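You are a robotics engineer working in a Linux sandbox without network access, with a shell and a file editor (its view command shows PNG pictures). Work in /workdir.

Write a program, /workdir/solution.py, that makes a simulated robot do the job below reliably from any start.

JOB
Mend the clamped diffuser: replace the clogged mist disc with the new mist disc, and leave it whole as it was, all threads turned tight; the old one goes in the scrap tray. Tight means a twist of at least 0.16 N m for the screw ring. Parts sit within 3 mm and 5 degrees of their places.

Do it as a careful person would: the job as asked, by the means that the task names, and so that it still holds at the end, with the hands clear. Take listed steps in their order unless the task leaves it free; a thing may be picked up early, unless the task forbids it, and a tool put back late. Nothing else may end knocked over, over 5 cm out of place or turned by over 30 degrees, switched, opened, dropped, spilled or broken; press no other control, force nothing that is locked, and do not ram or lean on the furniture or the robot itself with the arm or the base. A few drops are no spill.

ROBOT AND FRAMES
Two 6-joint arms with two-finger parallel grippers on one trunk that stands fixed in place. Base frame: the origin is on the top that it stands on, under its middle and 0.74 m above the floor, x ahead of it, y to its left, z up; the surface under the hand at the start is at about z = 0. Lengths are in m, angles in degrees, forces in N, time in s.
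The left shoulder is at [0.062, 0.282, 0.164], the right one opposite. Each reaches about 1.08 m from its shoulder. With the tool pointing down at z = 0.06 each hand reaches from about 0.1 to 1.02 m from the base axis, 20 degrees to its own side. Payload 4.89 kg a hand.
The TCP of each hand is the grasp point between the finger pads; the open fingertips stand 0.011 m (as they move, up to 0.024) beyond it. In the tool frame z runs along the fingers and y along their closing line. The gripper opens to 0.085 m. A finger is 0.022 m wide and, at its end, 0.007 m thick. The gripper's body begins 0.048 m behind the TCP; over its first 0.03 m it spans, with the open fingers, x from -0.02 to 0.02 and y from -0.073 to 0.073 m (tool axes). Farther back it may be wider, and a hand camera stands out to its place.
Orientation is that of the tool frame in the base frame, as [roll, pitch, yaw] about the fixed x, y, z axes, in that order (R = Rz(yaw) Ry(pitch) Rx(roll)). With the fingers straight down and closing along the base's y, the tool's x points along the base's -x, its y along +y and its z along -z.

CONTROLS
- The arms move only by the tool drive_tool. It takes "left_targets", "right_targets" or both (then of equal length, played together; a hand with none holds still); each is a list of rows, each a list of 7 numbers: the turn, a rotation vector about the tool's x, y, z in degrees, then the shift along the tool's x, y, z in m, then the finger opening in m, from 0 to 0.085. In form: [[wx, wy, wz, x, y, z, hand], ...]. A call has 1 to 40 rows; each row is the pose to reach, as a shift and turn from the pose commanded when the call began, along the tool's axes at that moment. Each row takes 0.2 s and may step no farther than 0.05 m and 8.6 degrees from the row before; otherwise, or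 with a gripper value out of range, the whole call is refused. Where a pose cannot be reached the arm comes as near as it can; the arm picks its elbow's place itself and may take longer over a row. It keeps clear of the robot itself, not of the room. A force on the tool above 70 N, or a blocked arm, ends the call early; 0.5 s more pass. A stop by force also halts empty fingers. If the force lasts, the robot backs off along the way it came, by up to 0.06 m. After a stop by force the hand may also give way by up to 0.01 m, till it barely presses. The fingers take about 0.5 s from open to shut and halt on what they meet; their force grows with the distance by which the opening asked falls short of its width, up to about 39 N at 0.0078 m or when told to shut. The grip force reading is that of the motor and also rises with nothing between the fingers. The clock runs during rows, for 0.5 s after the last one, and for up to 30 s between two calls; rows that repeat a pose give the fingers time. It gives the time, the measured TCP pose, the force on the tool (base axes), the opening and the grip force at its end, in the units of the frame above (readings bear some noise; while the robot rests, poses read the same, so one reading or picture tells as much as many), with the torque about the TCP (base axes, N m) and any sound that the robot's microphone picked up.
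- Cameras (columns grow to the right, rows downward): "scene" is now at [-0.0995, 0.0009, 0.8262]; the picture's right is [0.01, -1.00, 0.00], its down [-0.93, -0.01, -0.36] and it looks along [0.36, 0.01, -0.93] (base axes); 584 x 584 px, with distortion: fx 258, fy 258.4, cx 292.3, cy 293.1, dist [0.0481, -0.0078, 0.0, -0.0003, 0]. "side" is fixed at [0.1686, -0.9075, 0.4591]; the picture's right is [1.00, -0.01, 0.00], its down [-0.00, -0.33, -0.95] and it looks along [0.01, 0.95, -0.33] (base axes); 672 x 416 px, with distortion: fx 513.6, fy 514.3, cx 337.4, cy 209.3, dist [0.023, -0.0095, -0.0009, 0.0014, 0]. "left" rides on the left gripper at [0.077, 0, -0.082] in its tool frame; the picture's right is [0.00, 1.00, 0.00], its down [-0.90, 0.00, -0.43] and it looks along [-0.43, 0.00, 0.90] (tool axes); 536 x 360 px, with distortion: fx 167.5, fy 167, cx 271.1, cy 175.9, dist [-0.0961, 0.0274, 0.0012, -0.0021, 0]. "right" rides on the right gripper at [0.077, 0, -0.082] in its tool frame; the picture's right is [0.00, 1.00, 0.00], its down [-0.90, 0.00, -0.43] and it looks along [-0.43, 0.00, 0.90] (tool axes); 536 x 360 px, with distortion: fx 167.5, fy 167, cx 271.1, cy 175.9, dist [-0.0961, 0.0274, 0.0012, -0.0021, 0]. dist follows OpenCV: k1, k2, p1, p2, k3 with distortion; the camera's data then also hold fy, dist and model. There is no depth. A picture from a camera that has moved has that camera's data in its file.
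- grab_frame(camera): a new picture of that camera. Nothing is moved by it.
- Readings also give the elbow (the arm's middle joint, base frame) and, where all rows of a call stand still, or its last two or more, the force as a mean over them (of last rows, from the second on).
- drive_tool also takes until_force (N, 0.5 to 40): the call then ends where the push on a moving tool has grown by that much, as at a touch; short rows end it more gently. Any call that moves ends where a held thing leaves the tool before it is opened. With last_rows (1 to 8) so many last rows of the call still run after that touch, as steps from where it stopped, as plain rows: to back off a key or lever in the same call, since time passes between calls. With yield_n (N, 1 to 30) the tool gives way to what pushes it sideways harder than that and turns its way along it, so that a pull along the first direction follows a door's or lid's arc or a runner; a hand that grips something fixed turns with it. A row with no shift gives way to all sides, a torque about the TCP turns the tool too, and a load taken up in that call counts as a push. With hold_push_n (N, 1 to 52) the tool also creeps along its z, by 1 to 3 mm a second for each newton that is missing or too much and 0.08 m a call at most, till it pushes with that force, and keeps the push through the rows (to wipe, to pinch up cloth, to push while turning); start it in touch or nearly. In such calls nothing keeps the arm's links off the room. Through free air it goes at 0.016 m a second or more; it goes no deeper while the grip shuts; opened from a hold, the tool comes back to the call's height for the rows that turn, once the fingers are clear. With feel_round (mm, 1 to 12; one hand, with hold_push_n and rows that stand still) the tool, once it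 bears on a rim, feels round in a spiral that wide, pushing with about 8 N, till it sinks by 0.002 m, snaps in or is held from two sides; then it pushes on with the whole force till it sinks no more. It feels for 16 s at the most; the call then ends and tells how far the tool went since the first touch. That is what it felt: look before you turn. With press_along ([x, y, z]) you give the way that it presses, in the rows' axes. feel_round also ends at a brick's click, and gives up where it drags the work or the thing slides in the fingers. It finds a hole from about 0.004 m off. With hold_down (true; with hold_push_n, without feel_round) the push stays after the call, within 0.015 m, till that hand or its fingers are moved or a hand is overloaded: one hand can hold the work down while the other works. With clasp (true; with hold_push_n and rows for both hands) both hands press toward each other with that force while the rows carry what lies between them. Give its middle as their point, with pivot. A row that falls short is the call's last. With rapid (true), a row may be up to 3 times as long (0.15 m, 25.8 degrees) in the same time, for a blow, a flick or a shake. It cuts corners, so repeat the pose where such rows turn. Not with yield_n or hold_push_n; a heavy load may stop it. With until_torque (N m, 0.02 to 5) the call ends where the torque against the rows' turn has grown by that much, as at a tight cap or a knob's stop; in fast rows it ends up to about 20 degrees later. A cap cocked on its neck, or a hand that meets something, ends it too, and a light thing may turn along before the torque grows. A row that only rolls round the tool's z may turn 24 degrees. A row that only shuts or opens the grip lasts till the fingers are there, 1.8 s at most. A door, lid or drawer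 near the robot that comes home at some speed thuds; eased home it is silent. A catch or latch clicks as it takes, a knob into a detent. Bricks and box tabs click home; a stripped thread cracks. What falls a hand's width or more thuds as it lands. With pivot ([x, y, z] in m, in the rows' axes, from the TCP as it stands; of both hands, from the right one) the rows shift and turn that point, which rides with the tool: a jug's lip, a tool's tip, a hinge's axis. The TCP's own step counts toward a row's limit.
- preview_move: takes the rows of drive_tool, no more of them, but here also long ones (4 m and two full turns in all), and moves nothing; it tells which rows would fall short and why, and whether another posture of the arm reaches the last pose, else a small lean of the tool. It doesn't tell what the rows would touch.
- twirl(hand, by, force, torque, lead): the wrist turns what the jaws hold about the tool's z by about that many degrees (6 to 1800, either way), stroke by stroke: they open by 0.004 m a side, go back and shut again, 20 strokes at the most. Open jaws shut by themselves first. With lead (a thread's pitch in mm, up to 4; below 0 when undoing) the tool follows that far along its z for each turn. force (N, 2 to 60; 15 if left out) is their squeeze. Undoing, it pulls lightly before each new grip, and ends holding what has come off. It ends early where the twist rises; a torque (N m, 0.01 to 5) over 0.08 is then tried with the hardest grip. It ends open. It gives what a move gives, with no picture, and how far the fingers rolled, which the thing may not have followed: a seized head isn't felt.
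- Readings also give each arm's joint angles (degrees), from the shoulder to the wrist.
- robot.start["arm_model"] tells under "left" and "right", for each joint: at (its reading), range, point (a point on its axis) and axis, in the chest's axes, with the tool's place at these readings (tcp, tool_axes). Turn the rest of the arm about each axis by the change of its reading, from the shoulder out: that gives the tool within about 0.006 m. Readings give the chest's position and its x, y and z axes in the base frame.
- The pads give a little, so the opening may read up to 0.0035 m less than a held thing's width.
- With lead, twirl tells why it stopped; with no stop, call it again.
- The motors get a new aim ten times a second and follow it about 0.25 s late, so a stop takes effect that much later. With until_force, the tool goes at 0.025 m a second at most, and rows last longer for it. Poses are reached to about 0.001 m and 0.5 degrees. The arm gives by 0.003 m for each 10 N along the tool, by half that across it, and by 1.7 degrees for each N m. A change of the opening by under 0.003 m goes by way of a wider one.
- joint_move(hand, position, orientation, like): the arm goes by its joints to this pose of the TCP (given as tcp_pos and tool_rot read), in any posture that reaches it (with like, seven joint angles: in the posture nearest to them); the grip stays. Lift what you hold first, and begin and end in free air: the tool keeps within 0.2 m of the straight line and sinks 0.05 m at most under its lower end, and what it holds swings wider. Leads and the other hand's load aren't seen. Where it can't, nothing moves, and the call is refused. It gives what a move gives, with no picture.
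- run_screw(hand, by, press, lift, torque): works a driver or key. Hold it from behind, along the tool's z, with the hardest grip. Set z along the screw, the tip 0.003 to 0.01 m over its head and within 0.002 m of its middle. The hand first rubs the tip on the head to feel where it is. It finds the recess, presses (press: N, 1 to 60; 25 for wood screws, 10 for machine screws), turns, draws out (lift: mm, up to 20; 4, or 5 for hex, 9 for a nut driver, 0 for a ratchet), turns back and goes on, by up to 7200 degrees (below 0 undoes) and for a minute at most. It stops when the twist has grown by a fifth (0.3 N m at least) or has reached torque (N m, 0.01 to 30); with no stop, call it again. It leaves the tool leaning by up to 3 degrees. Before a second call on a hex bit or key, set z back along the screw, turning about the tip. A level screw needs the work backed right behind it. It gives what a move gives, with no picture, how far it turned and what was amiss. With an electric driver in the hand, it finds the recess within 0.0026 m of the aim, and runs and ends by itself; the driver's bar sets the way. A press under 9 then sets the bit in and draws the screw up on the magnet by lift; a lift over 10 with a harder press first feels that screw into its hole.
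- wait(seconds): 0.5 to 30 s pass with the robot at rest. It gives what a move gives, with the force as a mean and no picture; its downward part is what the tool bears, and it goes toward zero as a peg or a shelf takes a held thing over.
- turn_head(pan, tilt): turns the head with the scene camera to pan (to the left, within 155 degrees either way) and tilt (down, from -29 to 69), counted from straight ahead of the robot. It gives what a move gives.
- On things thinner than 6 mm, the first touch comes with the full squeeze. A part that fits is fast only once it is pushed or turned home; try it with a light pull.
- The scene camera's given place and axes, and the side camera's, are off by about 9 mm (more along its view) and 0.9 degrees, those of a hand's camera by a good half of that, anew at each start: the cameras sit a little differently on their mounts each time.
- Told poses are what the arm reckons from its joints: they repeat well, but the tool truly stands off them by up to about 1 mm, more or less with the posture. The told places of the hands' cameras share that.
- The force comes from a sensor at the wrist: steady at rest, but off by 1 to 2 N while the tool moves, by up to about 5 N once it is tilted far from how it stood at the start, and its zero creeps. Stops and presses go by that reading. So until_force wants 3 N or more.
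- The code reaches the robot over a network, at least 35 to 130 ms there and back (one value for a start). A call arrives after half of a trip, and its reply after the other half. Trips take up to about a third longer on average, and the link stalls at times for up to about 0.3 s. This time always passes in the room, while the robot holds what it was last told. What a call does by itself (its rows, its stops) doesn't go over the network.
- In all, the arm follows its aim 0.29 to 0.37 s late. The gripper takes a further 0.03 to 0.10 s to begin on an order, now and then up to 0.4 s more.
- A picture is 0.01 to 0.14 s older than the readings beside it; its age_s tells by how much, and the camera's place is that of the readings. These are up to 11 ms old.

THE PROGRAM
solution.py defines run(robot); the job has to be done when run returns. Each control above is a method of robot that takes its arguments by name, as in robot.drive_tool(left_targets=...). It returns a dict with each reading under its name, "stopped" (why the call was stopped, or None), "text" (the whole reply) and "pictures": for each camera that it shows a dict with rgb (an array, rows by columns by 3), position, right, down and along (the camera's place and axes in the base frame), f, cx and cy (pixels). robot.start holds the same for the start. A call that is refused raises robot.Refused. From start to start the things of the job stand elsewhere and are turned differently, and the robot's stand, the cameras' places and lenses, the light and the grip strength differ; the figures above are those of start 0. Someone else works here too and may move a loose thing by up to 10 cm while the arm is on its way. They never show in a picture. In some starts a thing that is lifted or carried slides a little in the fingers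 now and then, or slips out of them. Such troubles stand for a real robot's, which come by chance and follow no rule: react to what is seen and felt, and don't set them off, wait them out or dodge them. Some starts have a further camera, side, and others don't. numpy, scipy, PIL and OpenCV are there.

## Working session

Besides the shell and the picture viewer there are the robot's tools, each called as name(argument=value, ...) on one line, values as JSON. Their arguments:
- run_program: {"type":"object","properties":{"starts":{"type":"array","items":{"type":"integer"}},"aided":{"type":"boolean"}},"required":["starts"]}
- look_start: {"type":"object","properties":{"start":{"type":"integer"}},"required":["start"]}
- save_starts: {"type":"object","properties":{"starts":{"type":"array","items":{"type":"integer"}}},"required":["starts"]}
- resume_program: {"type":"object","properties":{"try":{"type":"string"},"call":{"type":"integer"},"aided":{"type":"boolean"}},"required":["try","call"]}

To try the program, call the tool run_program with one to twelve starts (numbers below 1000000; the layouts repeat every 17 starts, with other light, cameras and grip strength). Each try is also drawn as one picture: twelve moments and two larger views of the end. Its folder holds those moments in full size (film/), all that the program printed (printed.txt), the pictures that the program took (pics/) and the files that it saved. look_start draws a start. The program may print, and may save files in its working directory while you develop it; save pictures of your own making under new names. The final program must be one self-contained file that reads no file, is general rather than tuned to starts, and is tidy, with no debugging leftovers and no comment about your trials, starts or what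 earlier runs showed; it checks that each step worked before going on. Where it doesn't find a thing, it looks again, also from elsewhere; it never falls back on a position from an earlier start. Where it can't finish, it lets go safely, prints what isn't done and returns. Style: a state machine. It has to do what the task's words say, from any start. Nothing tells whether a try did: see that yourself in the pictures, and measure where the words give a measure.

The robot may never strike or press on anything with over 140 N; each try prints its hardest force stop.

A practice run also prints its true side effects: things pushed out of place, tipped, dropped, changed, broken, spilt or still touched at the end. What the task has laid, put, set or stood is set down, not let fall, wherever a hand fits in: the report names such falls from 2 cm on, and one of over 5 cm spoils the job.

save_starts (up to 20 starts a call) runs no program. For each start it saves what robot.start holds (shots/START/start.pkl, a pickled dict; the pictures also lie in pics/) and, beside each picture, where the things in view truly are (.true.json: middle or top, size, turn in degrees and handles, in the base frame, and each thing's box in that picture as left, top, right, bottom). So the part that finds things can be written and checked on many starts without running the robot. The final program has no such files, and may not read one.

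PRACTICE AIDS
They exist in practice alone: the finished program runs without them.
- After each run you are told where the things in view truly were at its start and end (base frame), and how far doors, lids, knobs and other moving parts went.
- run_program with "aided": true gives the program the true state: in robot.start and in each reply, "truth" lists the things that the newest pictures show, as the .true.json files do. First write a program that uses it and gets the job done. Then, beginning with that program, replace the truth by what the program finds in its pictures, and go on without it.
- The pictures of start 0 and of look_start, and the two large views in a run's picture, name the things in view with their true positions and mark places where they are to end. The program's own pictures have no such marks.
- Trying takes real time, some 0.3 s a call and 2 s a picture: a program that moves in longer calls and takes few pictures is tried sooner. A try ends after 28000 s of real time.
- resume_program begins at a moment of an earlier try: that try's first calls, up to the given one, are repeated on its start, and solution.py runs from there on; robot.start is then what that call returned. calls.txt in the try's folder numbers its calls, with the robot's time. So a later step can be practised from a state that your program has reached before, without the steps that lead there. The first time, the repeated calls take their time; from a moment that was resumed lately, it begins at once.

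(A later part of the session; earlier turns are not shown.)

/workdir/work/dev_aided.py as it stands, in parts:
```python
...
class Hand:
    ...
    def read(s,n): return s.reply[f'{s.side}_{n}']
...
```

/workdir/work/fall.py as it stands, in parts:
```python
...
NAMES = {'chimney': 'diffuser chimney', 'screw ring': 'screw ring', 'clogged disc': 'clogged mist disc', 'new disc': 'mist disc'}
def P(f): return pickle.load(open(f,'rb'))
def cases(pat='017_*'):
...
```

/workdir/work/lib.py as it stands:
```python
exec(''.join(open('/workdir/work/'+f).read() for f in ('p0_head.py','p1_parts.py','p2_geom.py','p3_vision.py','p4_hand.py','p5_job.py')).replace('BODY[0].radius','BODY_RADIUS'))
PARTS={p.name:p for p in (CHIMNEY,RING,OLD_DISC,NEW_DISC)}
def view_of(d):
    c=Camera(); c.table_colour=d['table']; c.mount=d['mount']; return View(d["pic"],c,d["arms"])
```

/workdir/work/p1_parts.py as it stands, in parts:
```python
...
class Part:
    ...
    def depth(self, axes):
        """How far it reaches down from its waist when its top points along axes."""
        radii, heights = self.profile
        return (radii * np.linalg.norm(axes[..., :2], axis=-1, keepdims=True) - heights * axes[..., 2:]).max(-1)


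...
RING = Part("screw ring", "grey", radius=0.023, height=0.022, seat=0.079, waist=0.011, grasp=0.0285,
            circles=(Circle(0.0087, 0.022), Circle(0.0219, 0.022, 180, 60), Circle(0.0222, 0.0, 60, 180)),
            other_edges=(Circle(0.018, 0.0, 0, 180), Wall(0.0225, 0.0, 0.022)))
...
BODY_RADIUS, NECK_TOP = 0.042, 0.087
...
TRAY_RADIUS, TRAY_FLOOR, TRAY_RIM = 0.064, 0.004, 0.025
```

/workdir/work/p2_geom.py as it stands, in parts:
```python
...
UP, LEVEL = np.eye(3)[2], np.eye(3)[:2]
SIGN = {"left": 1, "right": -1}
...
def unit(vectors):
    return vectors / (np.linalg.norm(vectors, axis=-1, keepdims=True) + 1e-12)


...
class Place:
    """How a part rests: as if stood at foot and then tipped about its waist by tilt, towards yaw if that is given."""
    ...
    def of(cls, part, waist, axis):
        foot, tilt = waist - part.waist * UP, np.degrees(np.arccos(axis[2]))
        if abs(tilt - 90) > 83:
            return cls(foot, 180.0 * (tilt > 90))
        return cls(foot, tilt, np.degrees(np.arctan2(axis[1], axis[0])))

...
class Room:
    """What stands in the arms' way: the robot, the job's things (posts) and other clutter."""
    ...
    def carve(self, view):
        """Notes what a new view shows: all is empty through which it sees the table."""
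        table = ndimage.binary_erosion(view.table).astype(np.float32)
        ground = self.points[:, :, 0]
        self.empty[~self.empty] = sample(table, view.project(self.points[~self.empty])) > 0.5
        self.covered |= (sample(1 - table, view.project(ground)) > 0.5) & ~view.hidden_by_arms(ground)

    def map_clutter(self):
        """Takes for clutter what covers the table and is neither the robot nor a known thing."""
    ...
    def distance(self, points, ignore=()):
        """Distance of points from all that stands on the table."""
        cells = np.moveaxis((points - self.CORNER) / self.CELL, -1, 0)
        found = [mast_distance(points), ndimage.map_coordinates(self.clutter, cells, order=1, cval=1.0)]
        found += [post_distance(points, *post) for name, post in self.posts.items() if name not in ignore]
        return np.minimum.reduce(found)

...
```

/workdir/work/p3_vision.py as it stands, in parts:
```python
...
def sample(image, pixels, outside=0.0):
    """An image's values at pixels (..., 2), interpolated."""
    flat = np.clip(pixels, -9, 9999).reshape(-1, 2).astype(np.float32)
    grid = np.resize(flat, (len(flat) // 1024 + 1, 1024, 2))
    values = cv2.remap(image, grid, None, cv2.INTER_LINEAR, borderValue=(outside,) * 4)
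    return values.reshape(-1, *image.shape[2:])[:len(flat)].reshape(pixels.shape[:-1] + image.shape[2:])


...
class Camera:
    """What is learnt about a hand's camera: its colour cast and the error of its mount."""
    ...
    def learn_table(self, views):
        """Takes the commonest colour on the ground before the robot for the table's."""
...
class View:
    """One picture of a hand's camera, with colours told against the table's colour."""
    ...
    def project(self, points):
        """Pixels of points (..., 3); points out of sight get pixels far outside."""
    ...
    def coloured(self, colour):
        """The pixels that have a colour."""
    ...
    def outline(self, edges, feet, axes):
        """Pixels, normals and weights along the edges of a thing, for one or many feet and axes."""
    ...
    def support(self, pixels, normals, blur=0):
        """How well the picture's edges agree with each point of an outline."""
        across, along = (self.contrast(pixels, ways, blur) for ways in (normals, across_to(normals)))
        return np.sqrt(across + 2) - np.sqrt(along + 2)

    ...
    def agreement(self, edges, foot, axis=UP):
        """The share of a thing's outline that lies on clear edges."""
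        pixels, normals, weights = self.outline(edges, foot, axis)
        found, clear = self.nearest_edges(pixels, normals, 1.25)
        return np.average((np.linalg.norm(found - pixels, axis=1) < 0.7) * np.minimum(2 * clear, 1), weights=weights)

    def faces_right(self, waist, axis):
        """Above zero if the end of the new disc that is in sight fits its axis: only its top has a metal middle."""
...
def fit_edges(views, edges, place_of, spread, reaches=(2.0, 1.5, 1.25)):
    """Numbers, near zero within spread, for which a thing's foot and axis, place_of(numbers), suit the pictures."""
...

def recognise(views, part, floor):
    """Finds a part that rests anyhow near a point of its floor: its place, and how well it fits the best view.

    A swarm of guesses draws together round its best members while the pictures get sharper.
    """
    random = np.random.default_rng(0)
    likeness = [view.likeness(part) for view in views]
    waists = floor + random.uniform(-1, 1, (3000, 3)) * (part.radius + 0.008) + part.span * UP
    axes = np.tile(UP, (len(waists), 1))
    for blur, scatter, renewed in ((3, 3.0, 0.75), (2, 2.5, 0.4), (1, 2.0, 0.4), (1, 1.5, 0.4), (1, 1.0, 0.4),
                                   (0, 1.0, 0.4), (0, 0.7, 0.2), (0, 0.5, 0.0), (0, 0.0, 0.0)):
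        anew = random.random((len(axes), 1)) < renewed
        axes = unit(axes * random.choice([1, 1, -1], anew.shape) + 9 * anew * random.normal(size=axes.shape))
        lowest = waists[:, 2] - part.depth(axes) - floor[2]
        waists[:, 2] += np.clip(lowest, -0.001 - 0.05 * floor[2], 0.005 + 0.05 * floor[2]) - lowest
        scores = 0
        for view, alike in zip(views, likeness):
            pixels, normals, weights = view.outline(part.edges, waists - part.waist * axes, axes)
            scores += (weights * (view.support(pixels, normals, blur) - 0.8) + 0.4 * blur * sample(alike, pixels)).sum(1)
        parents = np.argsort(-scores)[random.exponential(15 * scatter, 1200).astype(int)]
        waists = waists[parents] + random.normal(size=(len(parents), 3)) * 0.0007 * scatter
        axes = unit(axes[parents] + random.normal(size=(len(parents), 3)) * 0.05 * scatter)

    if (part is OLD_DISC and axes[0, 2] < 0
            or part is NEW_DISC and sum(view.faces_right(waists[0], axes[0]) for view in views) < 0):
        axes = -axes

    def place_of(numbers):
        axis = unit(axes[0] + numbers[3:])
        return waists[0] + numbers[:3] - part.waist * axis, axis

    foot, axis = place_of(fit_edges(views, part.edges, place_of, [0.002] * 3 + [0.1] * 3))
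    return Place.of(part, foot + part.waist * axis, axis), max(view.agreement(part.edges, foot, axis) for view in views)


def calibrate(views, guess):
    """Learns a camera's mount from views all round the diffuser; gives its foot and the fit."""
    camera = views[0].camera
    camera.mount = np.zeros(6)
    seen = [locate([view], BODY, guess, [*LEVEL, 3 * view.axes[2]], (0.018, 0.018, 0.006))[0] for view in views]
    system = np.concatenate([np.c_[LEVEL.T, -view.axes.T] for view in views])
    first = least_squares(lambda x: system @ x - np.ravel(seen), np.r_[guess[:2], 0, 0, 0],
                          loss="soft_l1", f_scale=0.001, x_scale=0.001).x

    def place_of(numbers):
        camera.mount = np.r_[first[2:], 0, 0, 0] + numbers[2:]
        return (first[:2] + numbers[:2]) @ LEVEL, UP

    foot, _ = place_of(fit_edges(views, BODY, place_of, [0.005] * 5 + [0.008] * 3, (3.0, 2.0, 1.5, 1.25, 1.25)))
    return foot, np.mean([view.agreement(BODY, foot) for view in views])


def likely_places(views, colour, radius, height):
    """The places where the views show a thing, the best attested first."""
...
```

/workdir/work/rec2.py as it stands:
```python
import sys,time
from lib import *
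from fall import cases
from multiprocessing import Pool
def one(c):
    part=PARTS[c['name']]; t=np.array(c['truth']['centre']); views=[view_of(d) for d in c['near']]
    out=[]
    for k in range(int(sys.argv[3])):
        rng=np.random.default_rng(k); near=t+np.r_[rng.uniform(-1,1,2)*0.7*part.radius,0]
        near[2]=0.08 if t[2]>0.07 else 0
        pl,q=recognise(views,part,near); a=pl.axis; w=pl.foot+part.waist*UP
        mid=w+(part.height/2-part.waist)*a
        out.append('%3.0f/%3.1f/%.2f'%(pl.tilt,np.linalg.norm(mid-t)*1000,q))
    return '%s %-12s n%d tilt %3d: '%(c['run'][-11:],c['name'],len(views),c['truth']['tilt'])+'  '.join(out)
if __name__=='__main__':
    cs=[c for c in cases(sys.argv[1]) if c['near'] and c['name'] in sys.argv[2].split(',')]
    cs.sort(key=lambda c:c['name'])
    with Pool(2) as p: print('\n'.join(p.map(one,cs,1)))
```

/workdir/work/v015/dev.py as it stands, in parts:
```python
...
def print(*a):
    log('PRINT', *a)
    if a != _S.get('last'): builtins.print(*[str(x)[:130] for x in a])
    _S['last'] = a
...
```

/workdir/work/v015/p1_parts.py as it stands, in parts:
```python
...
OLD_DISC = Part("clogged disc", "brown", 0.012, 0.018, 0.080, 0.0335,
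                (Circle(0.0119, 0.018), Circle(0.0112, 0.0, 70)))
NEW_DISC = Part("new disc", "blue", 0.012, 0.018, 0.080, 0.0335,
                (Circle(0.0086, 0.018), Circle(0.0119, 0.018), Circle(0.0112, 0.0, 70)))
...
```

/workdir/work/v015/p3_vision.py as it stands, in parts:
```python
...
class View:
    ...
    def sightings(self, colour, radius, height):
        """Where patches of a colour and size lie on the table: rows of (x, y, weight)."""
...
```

```bash
cd /workdir/work; python3 - <<'E'
s=open('p3_vision.py').read()
a=s.index("def recognise"); b=s.index("def calibrate")
s=s[:a]+'''def recognise(views, part, floor):
    """Finds a part that rests anyhow near a point of its floor: its place, and how well it fits the best view.

    Random guesses are varied ever less, in ever sharper pictures, and ever fewer of them are kept.
    """
    random = np.random.default_rng(0)
    likeness = [view.likeness(part) for view in views]
    waists = floor + random.uniform(-1, 1, (3000, 1, 3)) * (part.radius + 0.008) + part.span * UP
    axes = unit(random.normal(size=waists.shape))
    for blur, scatter, kept in ((3, 0.0, 60), (2, 4.0, 40), (1, 3.0, 30), (1, 2.0, 20), (1, 1.5, 12),
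                                (0, 1.2, 8), (0, 1.0, 4), (0, 0.7, 2), (0, 0.4, 1)):
        changes = scatter * random.normal(size=(2, len(axes), min(1 + 1500 // len(axes), 150), 3))
        changes[:, :, 0] = 0
        waists, axes = waists + 0.0006 * changes[0], unit(axes + 0.06 * changes[1])
        lowest = waists[..., 2] - part.depth(axes) - floor[2]
        waists[..., 2] += np.clip(lowest, -0.001 - 0.05 * floor[2], 0.005 + 0.05 * floor[2]) - lowest
        scores = 0
        for view, alike in zip(views, likeness):
            pixels, normals, weights = view.outline(part.edges, waists - part.waist * axes, axes)
            scores += (weights * (view.support(pixels, normals, blur) - 0.8) + 0.4 * blur * sample(alike, pixels)).sum(-1)
        best = np.argsort(-scores.max(1))[:kept]
        waists, axes = (guesses[best, scores[best].argmax(1), None] for guesses in (waists, axes))
    waist, axis = waists[0, 0], axes[0, 0]
    if (part is OLD_DISC and axis[2] < 0
            or part is NEW_DISC and sum(view.faces_right(waist, axis) for view in views) < 0):
        axis = -axis

    def place_of(numbers):
        turned = unit(axis + numbers[3:])
        return waist + numbers[:3] - part.waist * turned, turned

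    foot, top = place_of(fit_edges(views, part.edges, place_of, [0.002] * 3 + [0.1] * 3))
    return Place.of(part, foot + part.waist * top, top), max(view.agreement(part.edges, foot, top) for view in views)


'''+s[b:]
open('p3_vision.py','w').write(s)
E
time OMP_NUM_THREADS=1 python3 rec2.py '017_*' 'new disc,clogged disc,screw ring,chimney' 6
```

```text
/017_start0 chimney      n3 tilt  62:  61/1.0/0.76   61/1.0/0.76   61/1.0/0.76   61/1.0/0.77   61/1.0/0.77   61/1.0/0.77
/017_start1 chimney      n3 tilt  90:  90/0.9/0.78   90/0.9/0.78   90/0.9/0.78   90/0.9/0.78   90/0.9/0.78   90/0.9/0.78
/017_start3 chimney      n3 tilt 180: 180/1.0/0.90  180/1.0/0.90  180/1.0/0.90  180/1.0/0.90  180/1.0/0.90  180/1.0/0.90
/017_start4 chimney      n3 tilt   0:   0/0.8/0.84    0/0.8/0.84    0/0.8/0.83    0/0.8/0.84    0/0.8/0.84    0/0.8/0.84
/017_start6 chimney      n3 tilt 118: 118/2.2/0.89  118/2.2/0.90  118/2.2/0.89  118/2.2/0.89  118/2.2/0.89  118/2.2/0.89
/017_start9 chimney      n3 tilt 118: 119/0.7/0.98  119/0.7/0.98  119/0.7/0.98  119/0.7/0.99  119/0.7/0.98  119/0.7/0.98
017_start27 chimney      n3 tilt 118: 118/1.2/0.99  118/1.2/0.99  118/1.2/0.99  118/1.2/0.99  118/1.2/0.99  118/1.2/0.99
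/017_start0 clogged disc n3 tilt 180:   0/1.6/0.91    0/1.6/0.91    0/1.6/0.88    0/1.7/0.88    0/1.7/0.91    0/1.7/0.88
/017_start1 clogged disc n3 tilt 180:   0/2.1/0.92    0/2.1/0.96    0/2.1/0.92    0/2.1/0.92    0/2.1/0.96    0/2.1/0.92
/017_start3 clogged disc n3 tilt   0:   0/1.1/0.97    0/1.1/0.97    0/1.1/0.97    0/1.1/0.97    0/1.1/0.97    0/1.1/0.97
/017_start4 clogged disc n3 tilt   0:   0/1.1/1.00    0/1.1/1.00    0/1.0/1.00    0/1.1/1.00    0/1.1/1.00    0/1.1/1.00
/017_start6 clogged disc n3 tilt  91:  91/1.5/0.92   90/1.3/0.93   90/1.3/0.93   91/1.5/0.92   90/1.3/0.93   91/1.5/0.93
017_start27 clogged disc n2 tilt   0:   0/0.9/1.00    0/0.9/1.00    0/0.9/1.00    0/0.9/1.00    0/0.9/1.00    0/0.9/1.00
/017_start0 new disc     n3 tilt 124: 119/0.9/1.00  119/1.0/1.00  120/0.9/1.00  119/1.0/1.00  119/0.9/1.00  119/0.9/1.00
/017_start1 new disc     n3 tilt  91: 147/0.8/0.50  147/0.8/0.48  147/0.8/0.48  147/0.9/0.43  147/0.8/0.43  147/0.7/0.42
/017_start4 new disc     n3 tilt  58:  61/0.8/0.75   61/0.8/0.75   61/0.8/0.75   61/0.8/0.74   61/0.8/0.74   61/0.8/0.75
/017_start6 new disc     n3 tilt 180: 180/1.1/0.97  180/1.1/0.97  180/1.1/0.97  180/1.1/0.97  180/1.1/0.97  180/1.1/0.97
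/017_start9 new disc     n3 tilt  91: 166/1.7/0.54  165/1.5/0.56  165/1.5/0.55  170/1.9/0.56  164/1.7/0.60  166/1.7/0.48
017_start12 new disc     n3 tilt   0:   0/0.5/0.48    0/0.4/0.48    0/0.4/0.48    0/0.4/0.48    0/0.5/0.49    0/0.4/0.48
017_start27 new disc     n1 tilt  91: 160/5.3/0.68  160/1.5/0.68  160/1.5/0.68  160/2.5/0.72  160/4.4/0.72  160/1.7/0.66
/017_start0 screw ring   n3 tilt   0:   0/0.5/0.95    0/0.5/0.95    0/0.5/0.95    0/0.5/0.95    0/0.5/0.95    0/0.5/0.95
/017_start1 screw ring   n3 tilt 180: 180/2.3/0.77  180/2.3/0.79  180/2.3/0.76  180/2.3/0.77  180/2.3/0.76  180/2.3/0.80
/017_start6 screw ring   n3 tilt   0:   0/1.7/0.96    0/1.7/0.97    0/1.7/0.97    0/1.7/0.97    0/1.7/0.97    0/1.7/0.97
real	3m37.125s
user	6m39.266s
sys	0m9.888s
```

```bash
cd /workdir/work; sed -n '/^def recognise/,/^def calibrate/p' p3_vision.py | head -30; cp p3_vision.py /tmp/p3.bak
for v in "3 1.5" "4 2.2" "9 2.0"; do set -- $v
cp /tmp/p3.bak p3_vision.py; sed -i "s/(view.support(pixels, normals, blur) - 0.8)/(np.minimum(view.support(pixels, normals, blur), $1) - $2)/" p3_vision.py; echo $v
OMP_NUM_THREADS=1 python3 rec2.py '017_*' 'new disc' 4; done; cp /tmp/p3.bak p3_vision.py
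```

```text
def recognise(views, part, floor):
    """Finds a part that rests anyhow near a point of its floor: its place, and how well it fits the best view.

    Random guesses are varied ever less, in ever sharper pictures, and ever fewer of them are kept.
    """
    random = np.random.default_rng(0)
    likeness = [view.likeness(part) for view in views]
    waists = floor + random.uniform(-1, 1, (3000, 1, 3)) * (part.radius + 0.008) + part.span * UP
    axes = unit(random.normal(size=waists.shape))
    for blur, scatter, kept in ((3, 0.0, 60), (2, 4.0, 40), (1, 3.0, 30), (1, 2.0, 20), (1, 1.5, 12),
                                (0, 1.2, 8), (0, 1.0, 4), (0, 0.7, 2), (0, 0.4, 1)):
        changes = scatter * random.normal(size=(2, len(axes), min(1 + 1500 // len(axes), 150), 3))
        changes[:, :, 0] = 0
        waists, axes = waists + 0.0006 * changes[0], unit(axes + 0.06 * changes[1])
        lowest = waists[..., 2] - part.depth(axes) - floor[2]
        waists[..., 2] += np.clip(lowest, -0.001 - 0.05 * floor[2], 0.005 + 0.05 * floor[2]) - lowest
        scores = 0
        for view, alike in zip(views, likeness):
            pixels, normals, weights = view.outline(part.edges, waists - part.waist * axes, axes)
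            scores += (weights * (view.support(pixels, normals, blur) - 0.8) + 0.4 * blur * sample(alike, pixels)).sum(-1)
        best = np.argsort(-scores.max(1))[:kept]
        waists, axes = (guesses[best, scores[best].argmax(1), None] for guesses in (waists, axes))
    waist, axis = waists[0, 0], axes[0, 0]
    if (part is OLD_DISC and axis[2] < 0
            or part is NEW_DISC and sum(view.faces_right(waist, axis) for view in views) < 0):
        axis = -axis

    def place_of(numbers):
        turned = unit(axis + numbers[3:])
        return waist + numbers[:3] - part.waist * turned, turned
3 1.5
/017_start0 new disc     n3 tilt 124: 119/1.0/1.00  119/1.0/1.00  119/1.0/1.00  165/3.4/0.36
/017_start1 new disc     n3 tilt  91: 147/0.6/0.50  147/0.3/0.43  147/0.6/0.48  148/1.0/0.39
/017_start4 new disc     n3 tilt  58:  61/0.8/0.75   61/0.8/0.73   61/0.8/0.74   61/0.8/0.74
/017_start6 new disc     n3 tilt 180: 180/1.1/0.97  180/1.1/0.97  180/1.1/0.97  180/1.1/0.97
/017_start9 new disc     n3 tilt  91: 170/1.9/0.52  169/1.8/0.56  168/1.8/0.53  169/1.8/0.57
017_start12 new disc     n3 tilt   0:   0/0.6/0.48    0/0.5/0.48    0/0.4/0.48    0/0.4/0.49
017_start27 new disc     n1 tilt  91: 161/5.0/0.75  160/2.7/0.70  160/4.4/0.75  160/2.2/0.64
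4 2.2
/017_start0 new disc     n3 tilt 124: 119/0.9/1.00  119/0.9/1.00  119/0.9/1.00  119/0.9/1.00
/017_start1 new disc     n3 tilt  91: 147/0.8/0.41  147/0.6/0.47  145/1.1/0.43  147/0.3/0.41
/017_start4 new disc     n3 tilt  58:  61/0.8/0.75   61/0.8/0.74   61/0.8/0.76   61/0.8/0.75
/017_start6 new disc     n3 tilt 180: 180/1.1/0.97  180/1.1/0.97  180/1.1/0.97  180/1.1/0.97
/017_start9 new disc     n3 tilt  91: 100/1.7/0.88  165/1.8/0.56  164/1.2/0.56  164/1.3/0.58
017_start12 new disc     n3 tilt   0:   0/0.5/0.48    0/0.5/0.48    0/0.5/0.48    0/0.5/0.48
017_start27 new disc     n1 tilt  91: 160/4.4/0.70  160/4.4/0.72  160/4.8/0.72  160/4.7/0.75
9 2.0
/017_start0 new disc     n3 tilt 124: 119/0.9/1.00  119/1.0/1.00  119/0.9/1.00  119/0.9/1.00
/017_start1 new disc     n3 tilt  91:  89/1.2/0.87  147/0.7/0.50   89/0.9/0.87   89/1.2/0.87
/017_start4 new disc     n3 tilt  58:  61/0.8/0.75   61/0.8/0.74   61/0.8/0.76   61/0.8/0.75
/017_start6 new disc     n3 tilt 180: 180/1.1/0.97  180/1.1/0.97  180/1.1/0.97  180/1.1/0.97
/017_start9 new disc     n3 tilt  91: 100/1.7/0.88  164/1.4/0.60  100/1.7/0.88  164/1.7/0.55
017_start12 new disc     n3 tilt   0:   0/0.4/0.48    0/0.4/0.48    0/0.4/0.48    0/0.5/0.48
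017_start27 new disc     n1 tilt  91:  81/1.6/0.92   68/22.4/0.58   81/2.4/0.92  160/1.4/0.64
```

```bash
cd /workdir/work; python3 - <<'E'
s=open('p3_vision.py').read()
a=s.index("def recognise"); b=s.index("def calibrate")
s=s[:a]+'''def recognise(views, part, floor):
    """Finds a part that rests anyhow near a point of its floor: its place, and how well it fits the best view.

    The best of many random guesses are improved side by side, by ever smaller changes in ever sharper pictures.
    """
    random = np.random.default_rng(0)
    likeness = [view.likeness(part) for view in views]
    waists = floor + random.uniform(-1, 1, (3000, 1, 3)) * (part.radius + 0.008) + part.span * UP
    axes = unit(random.normal(size=waists.shape))
    for blur, scatter, kept in ((3, 0.0, 60), (2, 4.0, 50), (1, 3.0, 40), (1, 2.0, 40), (1, 1.5, 30),
                                (0, 1.2, 30), (0, 1.0, 20), (0, 0.7, 20), (0, 0.4, 20)):
        changes = scatter * random.normal(size=(2, len(axes), 1 + 1500 // len(axes), 3))
        changes[:, :, 0] = 0
        waists, axes = waists + 0.0006 * changes[0], unit(axes + 0.06 * changes[1])
        lowest = waists[..., 2] - part.depth(axes) - floor[2]
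        waists[..., 2] += np.clip(lowest, -0.001 - 0.05 * floor[2], 0.005 + 0.05 * floor[2]) - lowest
        scores = 0
        for view, alike in zip(views, likeness):
            pixels, normals, weights = view.outline(part.edges, waists - part.waist * axes, axes)
            scores += np.average(view.support(pixels, normals, blur) + 0.4 * blur * sample(alike, pixels), -1, weights)
        best = np.argsort(-scores.max(1))[:kept]
        waists, axes = (guesses[best, scores[best].argmax(1), None] for guesses in (waists, axes))
    waist, axis = max(zip(waists[:, 0], axes[:, 0]), key=lambda guess: sum(
        view.agreement(part.edges, guess[0] - part.waist * guess[1], guess[1]) for view in views))
    if (part is OLD_DISC and axis[2] < 0
            or part is NEW_DISC and sum(view.faces_right(waist, axis) for view in views) < 0):
        axis = -axis

    def place_of(numbers):
        turned = unit(axis + numbers[3:])
        return waist + numbers[:3] - part.waist * turned, turned

    foot, top = place_of(fit_edges(views, part.edges, place_of, [0.002] * 3 + [0.1] * 3))
    return Place.of(part, foot + part.waist * top, top), max(view.agreement(part.edges, foot, top) for view in views)


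'''+s[b:]
open('p3_vision.py','w').write(s)
E
time OMP_NUM_THREADS=1 python3 rec2.py '017_*' 'new disc,clogged disc,screw ring,chimney' 4
```

```text
/017_start0 chimney      n3 tilt  62:  61/1.0/0.76   61/1.0/0.76   61/1.0/0.77   61/1.0/0.77
/017_start1 chimney      n3 tilt  90:  90/0.9/0.78   90/0.9/0.78   90/0.9/0.75   90/0.9/0.78
/017_start3 chimney      n3 tilt 180: 180/1.0/0.90  180/1.0/0.90  180/1.0/0.90  180/1.0/0.90
/017_start4 chimney      n3 tilt   0:   0/0.8/0.84    0/0.8/0.84    0/0.8/0.84    0/0.9/0.84
/017_start6 chimney      n3 tilt 118: 118/2.2/0.91  118/2.2/0.89  118/2.2/0.90  118/2.2/0.90
/017_start9 chimney      n3 tilt 118: 119/0.7/0.98  119/0.7/0.99  119/0.7/0.99  119/0.7/0.99
017_start27 chimney      n3 tilt 118: 118/1.2/0.99  118/1.2/0.99  118/1.2/0.99  118/1.2/0.99
/017_start0 clogged disc n3 tilt 180:   0/1.5/0.90    0/1.5/0.87    0/1.7/0.90    0/1.6/0.88
/017_start1 clogged disc n3 tilt 180:   0/2.1/0.92    0/2.1/0.92    0/2.1/0.94    0/2.1/0.92
/017_start3 clogged disc n3 tilt   0:   0/1.1/0.97    0/1.1/0.97    0/1.1/0.97    0/1.1/0.97
/017_start4 clogged disc n3 tilt   0:   0/1.1/1.00    0/1.1/1.00    0/1.1/1.00    0/1.1/1.00
/017_start6 clogged disc n3 tilt  91:  91/1.5/0.93   91/1.5/0.92   91/1.5/0.92   90/1.3/0.93
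017_start27 clogged disc n2 tilt   0:   0/0.9/1.00    0/0.9/1.00    0/0.9/1.00    0/0.9/1.00
/017_start0 new disc     n3 tilt 124: 119/1.0/1.00  119/0.9/1.00  119/1.0/1.00  119/1.0/1.00
/017_start1 new disc     n3 tilt  91:  89/0.9/0.86   89/1.0/0.87   89/1.0/0.87   89/0.9/0.86
/017_start4 new disc     n3 tilt  58:  61/0.8/0.77   61/0.8/0.75   53/2.1/0.57   61/0.8/0.74
/017_start6 new disc     n3 tilt 180: 180/1.1/0.97  180/1.1/0.97  180/1.1/0.97  180/1.1/0.97
/017_start9 new disc     n3 tilt  91: 100/1.7/0.89   89/0.3/0.93   89/0.3/0.93   89/0.3/0.93
017_start12 new disc     n3 tilt   0:   0/0.4/0.48    0/0.5/0.48    0/0.4/0.48    0/0.4/0.48
017_start27 new disc     n1 tilt  91:  82/1.1/0.92   82/0.7/0.90   81/2.1/0.92   81/1.0/0.91
/017_start0 screw ring   n3 tilt   0:   0/0.5/0.95    0/0.5/0.95    0/0.5/0.95    0/0.5/0.95
/017_start1 screw ring   n3 tilt 180: 180/2.3/0.78  180/2.3/0.77  180/2.3/0.77  180/2.4/0.76
/017_start6 screw ring   n3 tilt   0:   0/1.7/0.97    0/1.7/0.97    0/1.7/0.97    0/1.7/0.97
real	2m45.310s
user	4m25.535s
sys	0m4.580s
```

```bash
cd /workdir/work; ls ../runs/015_start36 ../runs/017_start5 | head -120; cat > null.py <<'E'
import sys,time,glob
from lib import *
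from fall import cases,P,NAMES
from multiprocessing import Pool
def one(a):
    c,name,floor,tag=a
    part=PARTS[name]; views=[view_of(d) for d in c]
    pl,q=recognise(views,part,floor); w=pl.foot+part.waist*UP
    like=max(np.average(sample(v.likeness(part),v.outline(part.edges,w-0.6*part.waist*pl.axis,pl.axis)[0]),weights=v.outline(part.edges,w-part.waist*pl.axis,pl.axis)[2]) for v in views)
    mean=np.mean([v.agreement(part.edges,w-part.waist*pl.axis,pl.axis) for v in views])
    return '%-28s seek %-12s tilt %3.0f at %s q%.2f mean%.2f like%.2f'%(tag,name,pl.tilt,((pl.foot-floor)*1000).round(),q,mean,like)
if __name__=='__main__':
    jobs=[]
    for c in cases('017_*'):
        if len(c['near'])<3: continue
        t=np.array(c['truth']['centre']); t[2]=0.08 if t[2]>0.07 else 0
        for name in ('screw ring','chimney','new disc'):
            if name!=c['name'] and c['name'] in('new disc','screw ring') : jobs.append((c['near'],name,t,c['run'][-7:]+' on '+c['name']))
    with Pool(2) as p: print('\n'.join(p.map(one,jobs,1)))
E
OMP_NUM_THREADS=1 python3 null.py
```

```text
../runs/015_start36:
001_survey.pkl
002_survey.pkl
003_survey.pkl
004_survey.pkl
005_survey.pkl
006_survey.pkl
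007_survey.pkl
008_survey.pkl
009_calibrate.pkl
010_calibrate.pkl
011_calibrate.pkl
012_calibrate.pkl
013_calibrate.pkl
014_see.pkl
015_see.pkl
016_see.pkl
017_look_around.pkl
018_look_around.pkl
019_look_around.pkl
020_see.pkl
021_look_around.pkl
022_look_around.pkl
023_look_around.pkl
024_see.pkl
025_look_around.pkl
026_look_around.pkl
027_look_around.pkl
028_see.pkl
029_look_around.pkl
030_look_around.pkl
031_look_around.pkl
032_see.pkl
033_look_around.pkl
034_look_around.pkl
035_look_around.pkl
036_see.pkl
037_look_around.pkl
038_look_around.pkl
039_look_around.pkl
040_see.pkl
calls.txt
film
film.png
log.txt
pics
printed.txt
room.pk
solution.py

../runs/017_start5:
001_survey.pkl
002_survey.pkl
003_survey.pkl
004_survey.pkl
005_survey.pkl
006_survey.pkl
007_survey.pkl
008_survey.pkl
009_calibrate.pkl
010_calibrate.pkl
011_calibrate.pkl
012_calibrate.pkl
013_calibrate.pkl
014_see.pkl
015_calibrate.pkl
016_calibrate.pkl
017_calibrate.pkl
018_calibrate.pkl
019_calibrate.pkl
020_see.pkl
calls.txt
film
film.png
log.txt
pics
printed.txt
room.pk
solution.py
_start0 on screw ring        seek chimney      tilt 129 at [ 33. -34.  30.] q0.27 mean0.18 like-0.71
_start0 on screw ring        seek new disc     tilt   0 at [ 0. -1.  4.] q0.39 mean0.38 like0.00
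_start0 on new disc          seek screw ring   tilt  47 at [-5. -6.  8.] q0.37 mean0.27 like0.16
_start0 on new disc          seek chimney      tilt 129 at [22. -9. 33.] q0.36 mean0.22 like0.33
_start1 on screw ring        seek chimney      tilt 113 at [-10.   1.  16.] q0.23 mean0.19 like-0.23
_start1 on screw ring        seek new disc     tilt 149 at [2. 2. 8.] q0.46 mean0.39 like-0.00
_start1 on new disc          seek screw ring   tilt  76 at [-29.   4.  13.] q0.28 mean0.19 like0.74
_start1 on new disc          seek chimney      tilt  28 at [-31.  27.  11.] q0.49 mean0.26 like0.83
_start4 on new disc          seek screw ring   tilt  69 at [ 2. -5. 13.] q0.37 mean0.29 like0.07
_start4 on new disc          seek chimney      tilt 137 at [-15. -32.  23.] q0.30 mean0.20 like0.72
_start6 on screw ring        seek chimney      tilt  32 at [-40. -32.  14.] q0.33 mean0.20 like0.54
_start6 on screw ring        seek new disc     tilt   0 at [-0.  2.  4.] q0.38 mean0.35 like0.00
_start6 on new disc          seek screw ring   tilt 106 at [-25.  21.  12.] q0.19 mean0.14 like0.44
_start6 on new disc          seek chimney      tilt 106 at [-31.  24.  17.] q0.32 mean0.20 like0.23
_start9 on new disc          seek screw ring   tilt  98 at [ 17. -37.  17.] q0.68 mean0.36 like0.42
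_start9 on new disc          seek chimney      tilt  51 at [  8. -42.  19.] q0.34 mean0.21 like0.41
start12 on new disc          seek screw ring   tilt 101 at [ 0.  1. 17.] q0.69 mean0.35 like0.12
start12 on new disc          seek chimney      tilt 121 at [-34. -21.  22.] q0.58 mean0.26 like-0.00
```

```bash
cd /workdir/work; cat > null.py <<'E'
import sys,time,glob
from lib import *
from fall import cases,P,NAMES
from multiprocessing import Pool
def one(a):
    c,name,floor,tag=a
    part=PARTS[name]; views=[view_of(d) for d in c]
    pl,q=recognise(views,part,floor); w=pl.foot+part.waist*UP; foot=w-part.waist*pl.axis
    like=[]
    for v in views:
        px,_,wt=v.outline(part.edges,foot,pl.axis); mid=v.project(w)
        like.append(np.average(sample(v.coloured(part.colour).astype(np.float32),mid+0.85*(px-mid)),weights=wt))
    ag=np.array([v.agreement(part.edges,foot,pl.axis) for v in views]); o=np.argsort(-ag)
    return '%-28s seek %-12s tilt %3.0f ag %s col %s'%(tag,name,pl.tilt,ag[o].round(2),np.array(like)[o].round(2))
if __name__=='__main__':
    jobs=[];true=[]
    for c in cases('017_*'):
        if len(c['near'])<2: continue
        t=np.array(c['truth']['centre']); t[2]=0.08 if t[2]>0.07 else 0
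        true.append((c['near'],c['name'],t,c['run'][-7:]+' TRUE'))
        for name in ('screw ring','chimney'):
            if name!=c['name'] and c['name']!='chimney': jobs.append((c['near'],name,t,c['run'][-7:]+' on '+c['name']))
    for run in sorted(glob.glob('/workdir/runs/015_start3[0-2]')):
        fs=[P(f) for f in sorted(glob.glob(run+'/*_inspect.pkl'))]
        for k,names in ((0,('screw ring','chimney')),(2,('chimney',))):
            for name in names: jobs.append((fs[k:k+2],name,fs[0]['diffuser']+0.08*UP,run[-7:]+' top%d'%k))
    with Pool(2) as p: print('\n'.join(p.map(one,sorted(true,key=lambda j:j[1])+sorted(jobs,key=lambda j:j[1]),1)))
E
OMP_NUM_THREADS=1 python3 null.py
```

```text
_start0 TRUE                 seek chimney      tilt  61 ag [0.78 0.65 0.54] col [0.72 1.   0.95]
_start1 TRUE                 seek chimney      tilt  90 ag [0.78 0.75 0.58] col [1.   0.67 1.  ]
_start3 TRUE                 seek chimney      tilt 180 ag [0.9  0.88 0.87] col [0.34 0.41 0.24]
_start4 TRUE                 seek chimney      tilt   0 ag [0.86 0.83 0.82] col [0.72 0.69 0.69]
_start6 TRUE                 seek chimney      tilt 118 ag [0.89 0.89 0.67] col [0.98 0.82 0.57]
_start9 TRUE                 seek chimney      tilt 119 ag [0.98 0.67 0.66] col [0.91 0.57 0.68]
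start27 TRUE                 seek chimney      tilt 118 ag [0.99 0.81 0.63] col [0.91 0.83 0.77]
_start0 TRUE                 seek clogged disc tilt   0 ag [0.9  0.68 0.04] col [0.95 0.99 0.  ]
_start1 TRUE                 seek clogged disc tilt   0 ag [0.83 0.73 0.7 ] col [1.  0.9 1. ]
_start3 TRUE                 seek clogged disc tilt   0 ag [0.97 0.97 0.03] col [0.76 0.93 0.  ]
_start4 TRUE                 seek clogged disc tilt   0 ag [1.   0.98 0.96] col [0.85 0.83 0.83]
_start6 TRUE                 seek clogged disc tilt  90 ag [0.93 0.91 0.77] col [0.91 0.94 0.94]
start27 TRUE                 seek clogged disc tilt   0 ag [1.   0.98] col [0.81 0.85]
_start0 TRUE                 seek new disc     tilt 119 ag [1.   0.75 0.57] col [1. 1. 1.]
_start1 TRUE                 seek new disc     tilt  89 ag [0.87 0.84 0.22] col [1.   1.   0.37]
_start4 TRUE                 seek new disc     tilt  61 ag [0.74 0.74 0.58] col [0.87 0.89 0.91]
_start6 TRUE                 seek new disc     tilt 180 ag [0.97 0.95 0.7 ] col [1. 1. 1.]
_start9 TRUE                 seek new disc     tilt  89 ag [0.93 0.63 0.59] col [1.   1.   0.97]
start12 TRUE                 seek new disc     tilt   0 ag [0.48 0.48 0.05] col [0.68 0.65 0.  ]
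_start0 TRUE                 seek screw ring   tilt   0 ag [0.95 0.94 0.9 ] col [0.61 0.44 0.37]
_start1 TRUE                 seek screw ring   tilt 180 ag [0.79 0.77 0.67] col [0.88 0.84 0.96]
_start6 TRUE                 seek screw ring   tilt   0 ag [0.97 0.95 0.72] col [0.4  0.24 0.65]
_start0 on screw ring        seek chimney      tilt 129 ag [0.27 0.2  0.07] col [0.   0.13 0.  ]
_start0 on clogged disc      seek chimney      tilt  71 ag [0.57 0.21 0.03] col [0.01 0.02 0.03]
_start0 on new disc          seek chimney      tilt 129 ag [0.36 0.19 0.1 ] col [0.17 0.62 0.32]
_start1 on screw ring        seek chimney      tilt 113 ag [0.23 0.18 0.17] col [0.   0.02 0.01]
_start1 on clogged disc      seek chimney      tilt 141 ag [0.55 0.04 0.01] col [0.01 0.01 0.  ]
_start1 on new disc          seek chimney      tilt  28 ag [0.49 0.19 0.1 ] col [0.   0.47 0.98]
_start3 on clogged disc      seek chimney      tilt  94 ag [0.56 0.13 0.02] col [0. 0. 0.]
_start4 on clogged disc      seek chimney      tilt  41 ag [0.44 0.16 0.04] col [0. 0. 0.]
_start4 on new disc          seek chimney      tilt 137 ag [0.3  0.2  0.09] col [0.82 0.23 0.21]
_start6 on screw ring        seek chimney      tilt  32 ag [0.33 0.16 0.11] col [0.06 0.68 0.53]
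_start6 on clogged disc      seek chimney      tilt  59 ag [0.5  0.1  0.09] col [0.6  0.5  0.62]
_start6 on new disc          seek chimney      tilt 106 ag [0.32 0.15 0.14] col [0.02 0.48 0.  ]
_start9 on new disc          seek chimney      tilt  51 ag [0.34 0.18 0.11] col [0.01 0.54 0.02]
start12 on new disc          seek chimney      tilt 121 ag [0.58 0.14 0.07] col [0.   0.02 0.  ]
start27 on clogged disc      seek chimney      tilt  52 ag [0.44 0.18] col [0. 0.]
start30 top0                 seek chimney      tilt  34 ag [0.52 0.13] col [0.25 0.39]
start30 top2                 seek chimney      tilt  35 ag [0.47 0.11] col [0.1  0.18]
start31 top0                 seek chimney      tilt 129 ag [0.39 0.06] col [0.7 0.3]
start31 top2                 seek chimney      tilt 120 ag [0.33 0.2 ] col [0.46 0.39]
start32 top0                 seek chimney      tilt 115 ag [0.26 0.25] col [0.74 0.61]
start32 top2                 seek chimney      tilt 120 ag [0.27 0.27] col [0.51 0.44]
_start0 on clogged disc      seek screw ring   tilt  99 ag [0.74 0.16 0.03] col [0.7  0.78 0.38]
_start0 on new disc          seek screw ring   tilt  47 ag [0.37 0.3  0.15] col [0.21 0.22 0.13]
_start1 on clogged disc      seek screw ring   tilt 123 ag [0.17 0.16 0.1 ] col [0. 0. 0.]
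_start1 on new disc          seek screw ring   tilt  76 ag [0.28 0.17 0.12] col [0.11 0.65 0.8 ]
_start3 on clogged disc      seek screw ring   tilt 132 ag [0.33 0.3  0.13] col [0.22 0.13 0.2 ]
_start4 on clogged disc      seek screw ring   tilt 123 ag [0.22 0.19 0.11] col [0. 0. 0.]
_start4 on new disc          seek screw ring   tilt  69 ag [0.37 0.3  0.19] col [0.1  0.11 0.03]
_start6 on clogged disc      seek screw ring   tilt 114 ag [0.35 0.25 0.23] col [0.65 0.31 0.  ]
_start6 on new disc          seek screw ring   tilt 106 ag [0.19 0.13 0.1 ] col [0.33 0.52 0.67]
_start9 on new disc          seek screw ring   tilt  98 ag [0.68 0.3  0.1 ] col [0.83 0.88 0.64]
start12 on new disc          seek screw ring   tilt 101 ag [0.69 0.3  0.07] col [0.59 0.   0.06]
start27 on clogged disc      seek screw ring   tilt 119 ag [0.31 0.17] col [0. 0.]
start30 top0                 seek screw ring   tilt  81 ag [0.37 0.28] col [0.27 0.08]
start31 top0                 seek screw ring   tilt   0 ag [0.45 0.27] col [0.14 0.13]
start32 top0                 seek screw ring   tilt   0 ag [0.44 0.41] col [0.1  0.15]
```

```bash
cd /workdir/work; python3 - <<'E'
s=open('p3_vision.py').read()
s=s.replace("its place, and how well it fits the best view.","its place, and how well it fits two of the views.")
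s=s.replace("""    return Place.of(part, foot + part.waist * top, top), max(view.agreement(part.edges, foot, top) for view in views)
""","""    fits = sorted(view.agreement(part.edges, foot, top) for view in views)
    return Place.of(part, foot + part.waist * top, top), fits[-2]
""")
open('p3_vision.py','w').write(s)
E
cat > sight.py <<'E'
import sys,time,glob
from lib import *
from fall import cases,P,NAMES
from multiprocessing import Pool
def room_of(run):
    ds=[P(f) for f in sorted(glob.glob(run+'/*_survey.pkl'))[:8]]; views=[]
    for side in SIGN:
        cam=Camera(); vs=[View(d['pic'],cam,d['arms']) for d in ds if d['side']==side]; cam.learn_table(vs); views+=vs
    room=Room()
    for v in views: room.carve(v)
    dif=likely_places(views,'white',BODY_RADIUS,0.1)[0]; tray=likely_places(views,'red',TRAY_RADIUS,TRAY_RIM/2)[0]
    room.posts.update(plate=(*dif[:2],0.072,0.008),clamp=(*dif[:2],0.058,0.04),body=(*dif[:2],0.043,NECK_TOP),tray=(*tray[:2],1.15*TRAY_RADIUS,TRAY_RIM),chimney=(*dif[:2],0.03,0.14))
    room.map_clutter(); del room.posts['chimney']
    t=[x for d in ds for x in d['truth'] if x['name']=='mist disc' and 'centre' in x]
    return room,views,(t[0]['centre'] if t else None)
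def rank(found,t):
    if t is None: return 'no truth n%d'%len(found)
    d=np.linalg.norm(found[:,:2]-np.array(t)[:2],axis=1) if len(found) else np.array([9])
    return 'rank %d of %d, off %.0f mm %s'%(d.argmin(),len(found),d.min()*1000,'' if d.argmin()==0 and d.min()<0.015 else '  <<< true %s best %s'%(np.round(t,3),found[:1].round(3)))
def one(run):
    out=[]; room,views,t=room_of(run); t0=time.process_time()
    out.append('%s survey disc %s cpu %.1f'%(run[-11:],rank(room.sightings(views,NEW_DISC),t),time.process_time()-t0))
    if '017' in run:
        for c in cases(run.split('/')[-1]):
            part=PARTS[c['name']]; room.posts=dict(c['far'][0]['posts']); room.posts.pop(part.name,None)
            out.append('      %s %s'%(part.name,rank(room.sightings([view_of(d) for d in c['far']],part),c['truth'] and c['truth']['centre'])))
    fs=sorted(glob.glob(run+'/*_look_around.pkl'))
    for k in range(0,min(len(fs),6),3):
        ds=[P(f) for f in fs[k:k+3]]; part=NEW_DISC if 'start33' in run else RING
        t=[x['centre'] for d in ds for x in d['truth'] if x['name']==NAMES[part.name] and 'centre' in x]
        out.append('      around %s %s'%(part.name,rank(room.sightings([view_of(d) for d in ds],part),t[0] if t else None)))
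    return '\n'.join(out)
if __name__=='__main__':
    runs=[r for a in sys.argv[1:] for r in sorted(glob.glob('/workdir/runs/'+a))]
    with Pool(2) as p: print('\n'.join(p.map(one,runs,1)))
E
OMP_NUM_THREADS=1 python3 sight.py '017_*' '015_*'
```

```text
/017_start0 survey disc rank 0 of 13, off 4 mm  cpu 0.6
      chimney rank 0 of 2, off 13 mm 
      screw ring rank 0 of 6, off 86 mm   <<< true [ 0.197 -0.075  0.011] best [[ 0.14 -0.01  0.  ]]
      clogged disc rank 0 of 2, off 3 mm 
      new disc rank 0 of 2, off 4 mm 
/017_start1 survey disc rank 0 of 12, off 3 mm  cpu 0.6
      chimney rank 0 of 3, off 6 mm 
      screw ring rank 0 of 6, off 51 mm   <<< true [0.197 0.08  0.011] best [[0.15 0.1  0.  ]]
      clogged disc rank 0 of 1, off 2 mm 
      new disc rank 0 of 2, off 6 mm 
017_start12 survey disc rank 0 of 5, off 10 mm  cpu 0.4
      new disc rank 0 of 1, off 9 mm 
/017_start2 survey disc rank 0 of 10, off 11 mm  cpu 0.5
      new disc rank 0 of 1, off 1 mm 
017_start27 survey disc rank 1 of 6, off 9 mm   <<< true [0.076 0.237 0.009] best [[0.55 0.33 0.  ]] cpu 0.6
      chimney rank 0 of 2, off 11 mm 
      screw ring rank 2 of 6, off 5 mm   <<< true [-0.071  0.065  0.011] best [[0.04 0.15 0.  ]]
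      clogged disc rank 0 of 1, off 5 mm 
      new disc rank 1 of 4, off 6 mm   <<< true [ 0.296 -0.075  0.012] best [[-0.12 -0.33  0.  ]]
017_start28 survey disc rank 2 of 8, off 3 mm   <<< true [0.207 0.1   0.009] best [[0.6  0.18 0.  ]] cpu 0.5
      new disc rank 0 of 1, off 4 mm 
/017_start3 survey disc rank 0 of 11, off 7 mm  cpu 0.6
      chimney rank 2 of 3, off 7 mm   <<< true [0.267 0.186 0.032] best [[0.09 0.14 0.  ]]
      screw ring rank 2 of 6, off 5 mm   <<< true [-0.06   0.065  0.011] best [[0.04 0.15 0.  ]]
      clogged disc rank 0 of 1, off 92 mm   <<< true [0.229 0.132 0.009] best [[0.23 0.04 0.  ]]
      new disc rank 0 of 1, off 12 mm 
/017_start4 survey disc rank 0 of 1, off 8 mm  cpu 0.5
      chimney rank 0 of 6, off 4 mm 
      screw ring rank 1 of 4, off 4 mm   <<< true [ 0.131 -0.256  0.011] best [[ 0.11 -0.2   0.  ]]
      clogged disc rank 0 of 3, off 4 mm 
      new disc rank 1 of 3, off 4 mm   <<< true [ 0.072 -0.127  0.091] best [[-0.09  0.49  0.  ]]
/017_start5 survey disc rank 0 of 1, off 7 mm  cpu 0.5
/017_start6 survey disc rank 9 of 14, off 9 mm   <<< true [0.221 0.249 0.009] best [[0.61 0.07 0.  ]] cpu 0.5
      chimney rank 0 of 2, off 19 mm   <<< true [ 0.267 -0.081  0.027] best [[ 0.27 -0.1   0.  ]]
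      screw ring rank 0 of 8, off 57 mm   <<< true [0.197 0.113 0.011] best [[0.14 0.11 0.  ]]
      clogged disc rank 0 of 1, off 3 mm 
      new disc rank 0 of 1, off 4 mm 
/017_start7 survey disc rank 2 of 7, off 9 mm   <<< true [0.181 0.289 0.009] best [[0.61 0.3  0.  ]] cpu 0.6
      new disc rank 0 of 2, off 4 mm 
/017_start9 survey disc rank 1 of 3, off 1 mm   <<< true [ 0.219 -0.151  0.009] best [[-0.33 -0.71  0.  ]] cpu 0.4
      chimney rank 0 of 3, off 13 mm 
      screw ring rank 7 of 9, off 9 mm   <<< true [-0.015 -0.143  0.011] best [[ 0.1  -0.15  0.  ]]
      clogged disc rank 0 of 0, off 9000 mm   <<< true [ 1.682  1.921 -0.728] best []
      new disc rank 0 of 1, off 4 mm 
015_start29 survey disc rank 0 of 6, off 10 mm  cpu 0.5
015_start30 survey disc rank 0 of 12, off 8 mm  cpu 0.6
015_start31 survey disc rank 4 of 14, off 6 mm   <<< true [0.154 0.218 0.009] best [[ 0.61 -0.01  0.  ]] cpu 0.6
015_start32 survey disc rank 0 of 13, off 1 mm  cpu 0.4
015_start33 survey disc rank 2 of 8, off 4 mm   <<< true [0.243 0.233 0.009] best [[ 0.61 -0.41  0.  ]] cpu 0.5
      around new disc rank 0 of 2, off 11 mm 
      around new disc rank 0 of 0, off 9000 mm   <<< true [0.119 0.049 0.089] best []
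015_start34 survey disc rank 0 of 14, off 12 mm  cpu 0.6
015_start35 survey disc rank 0 of 5, off 9 mm  cpu 0.5
015_start36 survey disc rank 0 of 8, off 11 mm  cpu 0.5
      around screw ring rank 5 of 8, off 59 mm   <<< true [0.199 0.09  0.011] best [[0.13 0.21 0.  ]]
      around screw ring rank 0 of 8, off 109 mm   <<< true [0.199 0.09  0.011] best [[0.09 0.1  0.  ]]
015_start37 survey disc rank 4 of 11, off 9 mm   <<< true [0.063 0.298 0.009] best [[0.57 0.07 0.  ]] cpu 0.6
015_start38 survey disc rank 1 of 2, off 8 mm   <<< true [ 0.264 -0.387  0.009] best [[-0.38 -0.73  0.  ]] cpu 0.4
      around screw ring rank 4 of 6, off 4 mm   <<< true [ 0.243 -0.037  0.011] best [[ 0.11 -0.2   0.  ]]
015_start39 survey disc rank 1 of 7, off 11 mm   <<< true [0.133 0.311 0.009] best [[ 0.56 -0.12  0.  ]] cpu 0.5
      around screw ring rank 0 of 6, off 58 mm   <<< true [0.07 0.15 0.09] best [[0.04 0.2  0.  ]]
015_start40 survey disc rank 1 of 8, off 1 mm   <<< true [0.221 0.249 0.009] best [[0.61 0.29 0.  ]] cpu 0.6
      around screw ring rank 0 of 9, off 4 mm 
      around screw ring rank 1 of 12, off 4 mm   <<< true [-0.008  0.136  0.011] best [[0.11 0.11 0.  ]]
```

```bash
cd /workdir/work; cat > sight2.py <<'E'
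from sight import *
def ortho(view,z,c,half=0.2,n=320):
    g=np.linspace(-half,half,n); X=np.stack(np.meshgrid(c[0]-g,c[1]-g,indexing='ij'),-1); X=np.concatenate([X,np.full((n,n,1),z)],-1)
    return X
rows=[]
for run,name in (('017_start0','screw ring'),('017_start6','screw ring'),('017_start9','screw ring'),('017_start3','chimney')):
    c=[c for c in cases(run) if c['name']==name][0]; part=PARTS[name]; t=np.array(c['truth']['centre'])
    room,_,_=room_of(c['run']); room.posts=dict(c['far'][0]['posts']); room.posts.pop(part.name,None)
    ims=[]
    for d in c['far']:
        v=view_of(d); X=ortho(v,0.016,t); im=sample(v.rgb,v.project(X))[:,:,::-1].copy(); col=sample(v.coloured(part.colour).astype(np.float32),v.project(X))>0.5
        im[col]=im[col]*0.5+[0,0,128]; cv2.circle(im,(160,160),24,(0,255,255),1); ims.append(im)
    while len(ims)<3: ims.append(ims[0]*0)
    ij=np.clip(np.round((X[...,:2]-room.CORNER[:2])/0.01).astype(int),0,[119,159])
    m=np.stack([room.mapped[ij[...,0],ij[...,1]]*200.,(room.distance(X,ignore=('tray','clamp'))>0)*200.,(room.bare[ij[...,0],ij[...,1]]>0)*200.],-1); cv2.circle(m,(160,160),24,(0,0,0),1)
    rows.append(np.hstack(ims+[m]))
cv2.imwrite('v.png',np.vstack(rows))
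E
OMP_NUM_THREADS=1 python3 sight2.py
```

```text
[ WARN:0@5.105] global loadsave.cpp:1063 imwrite_ Unsupported depth image for selected encoder is fallbacked to CV_8U.
```

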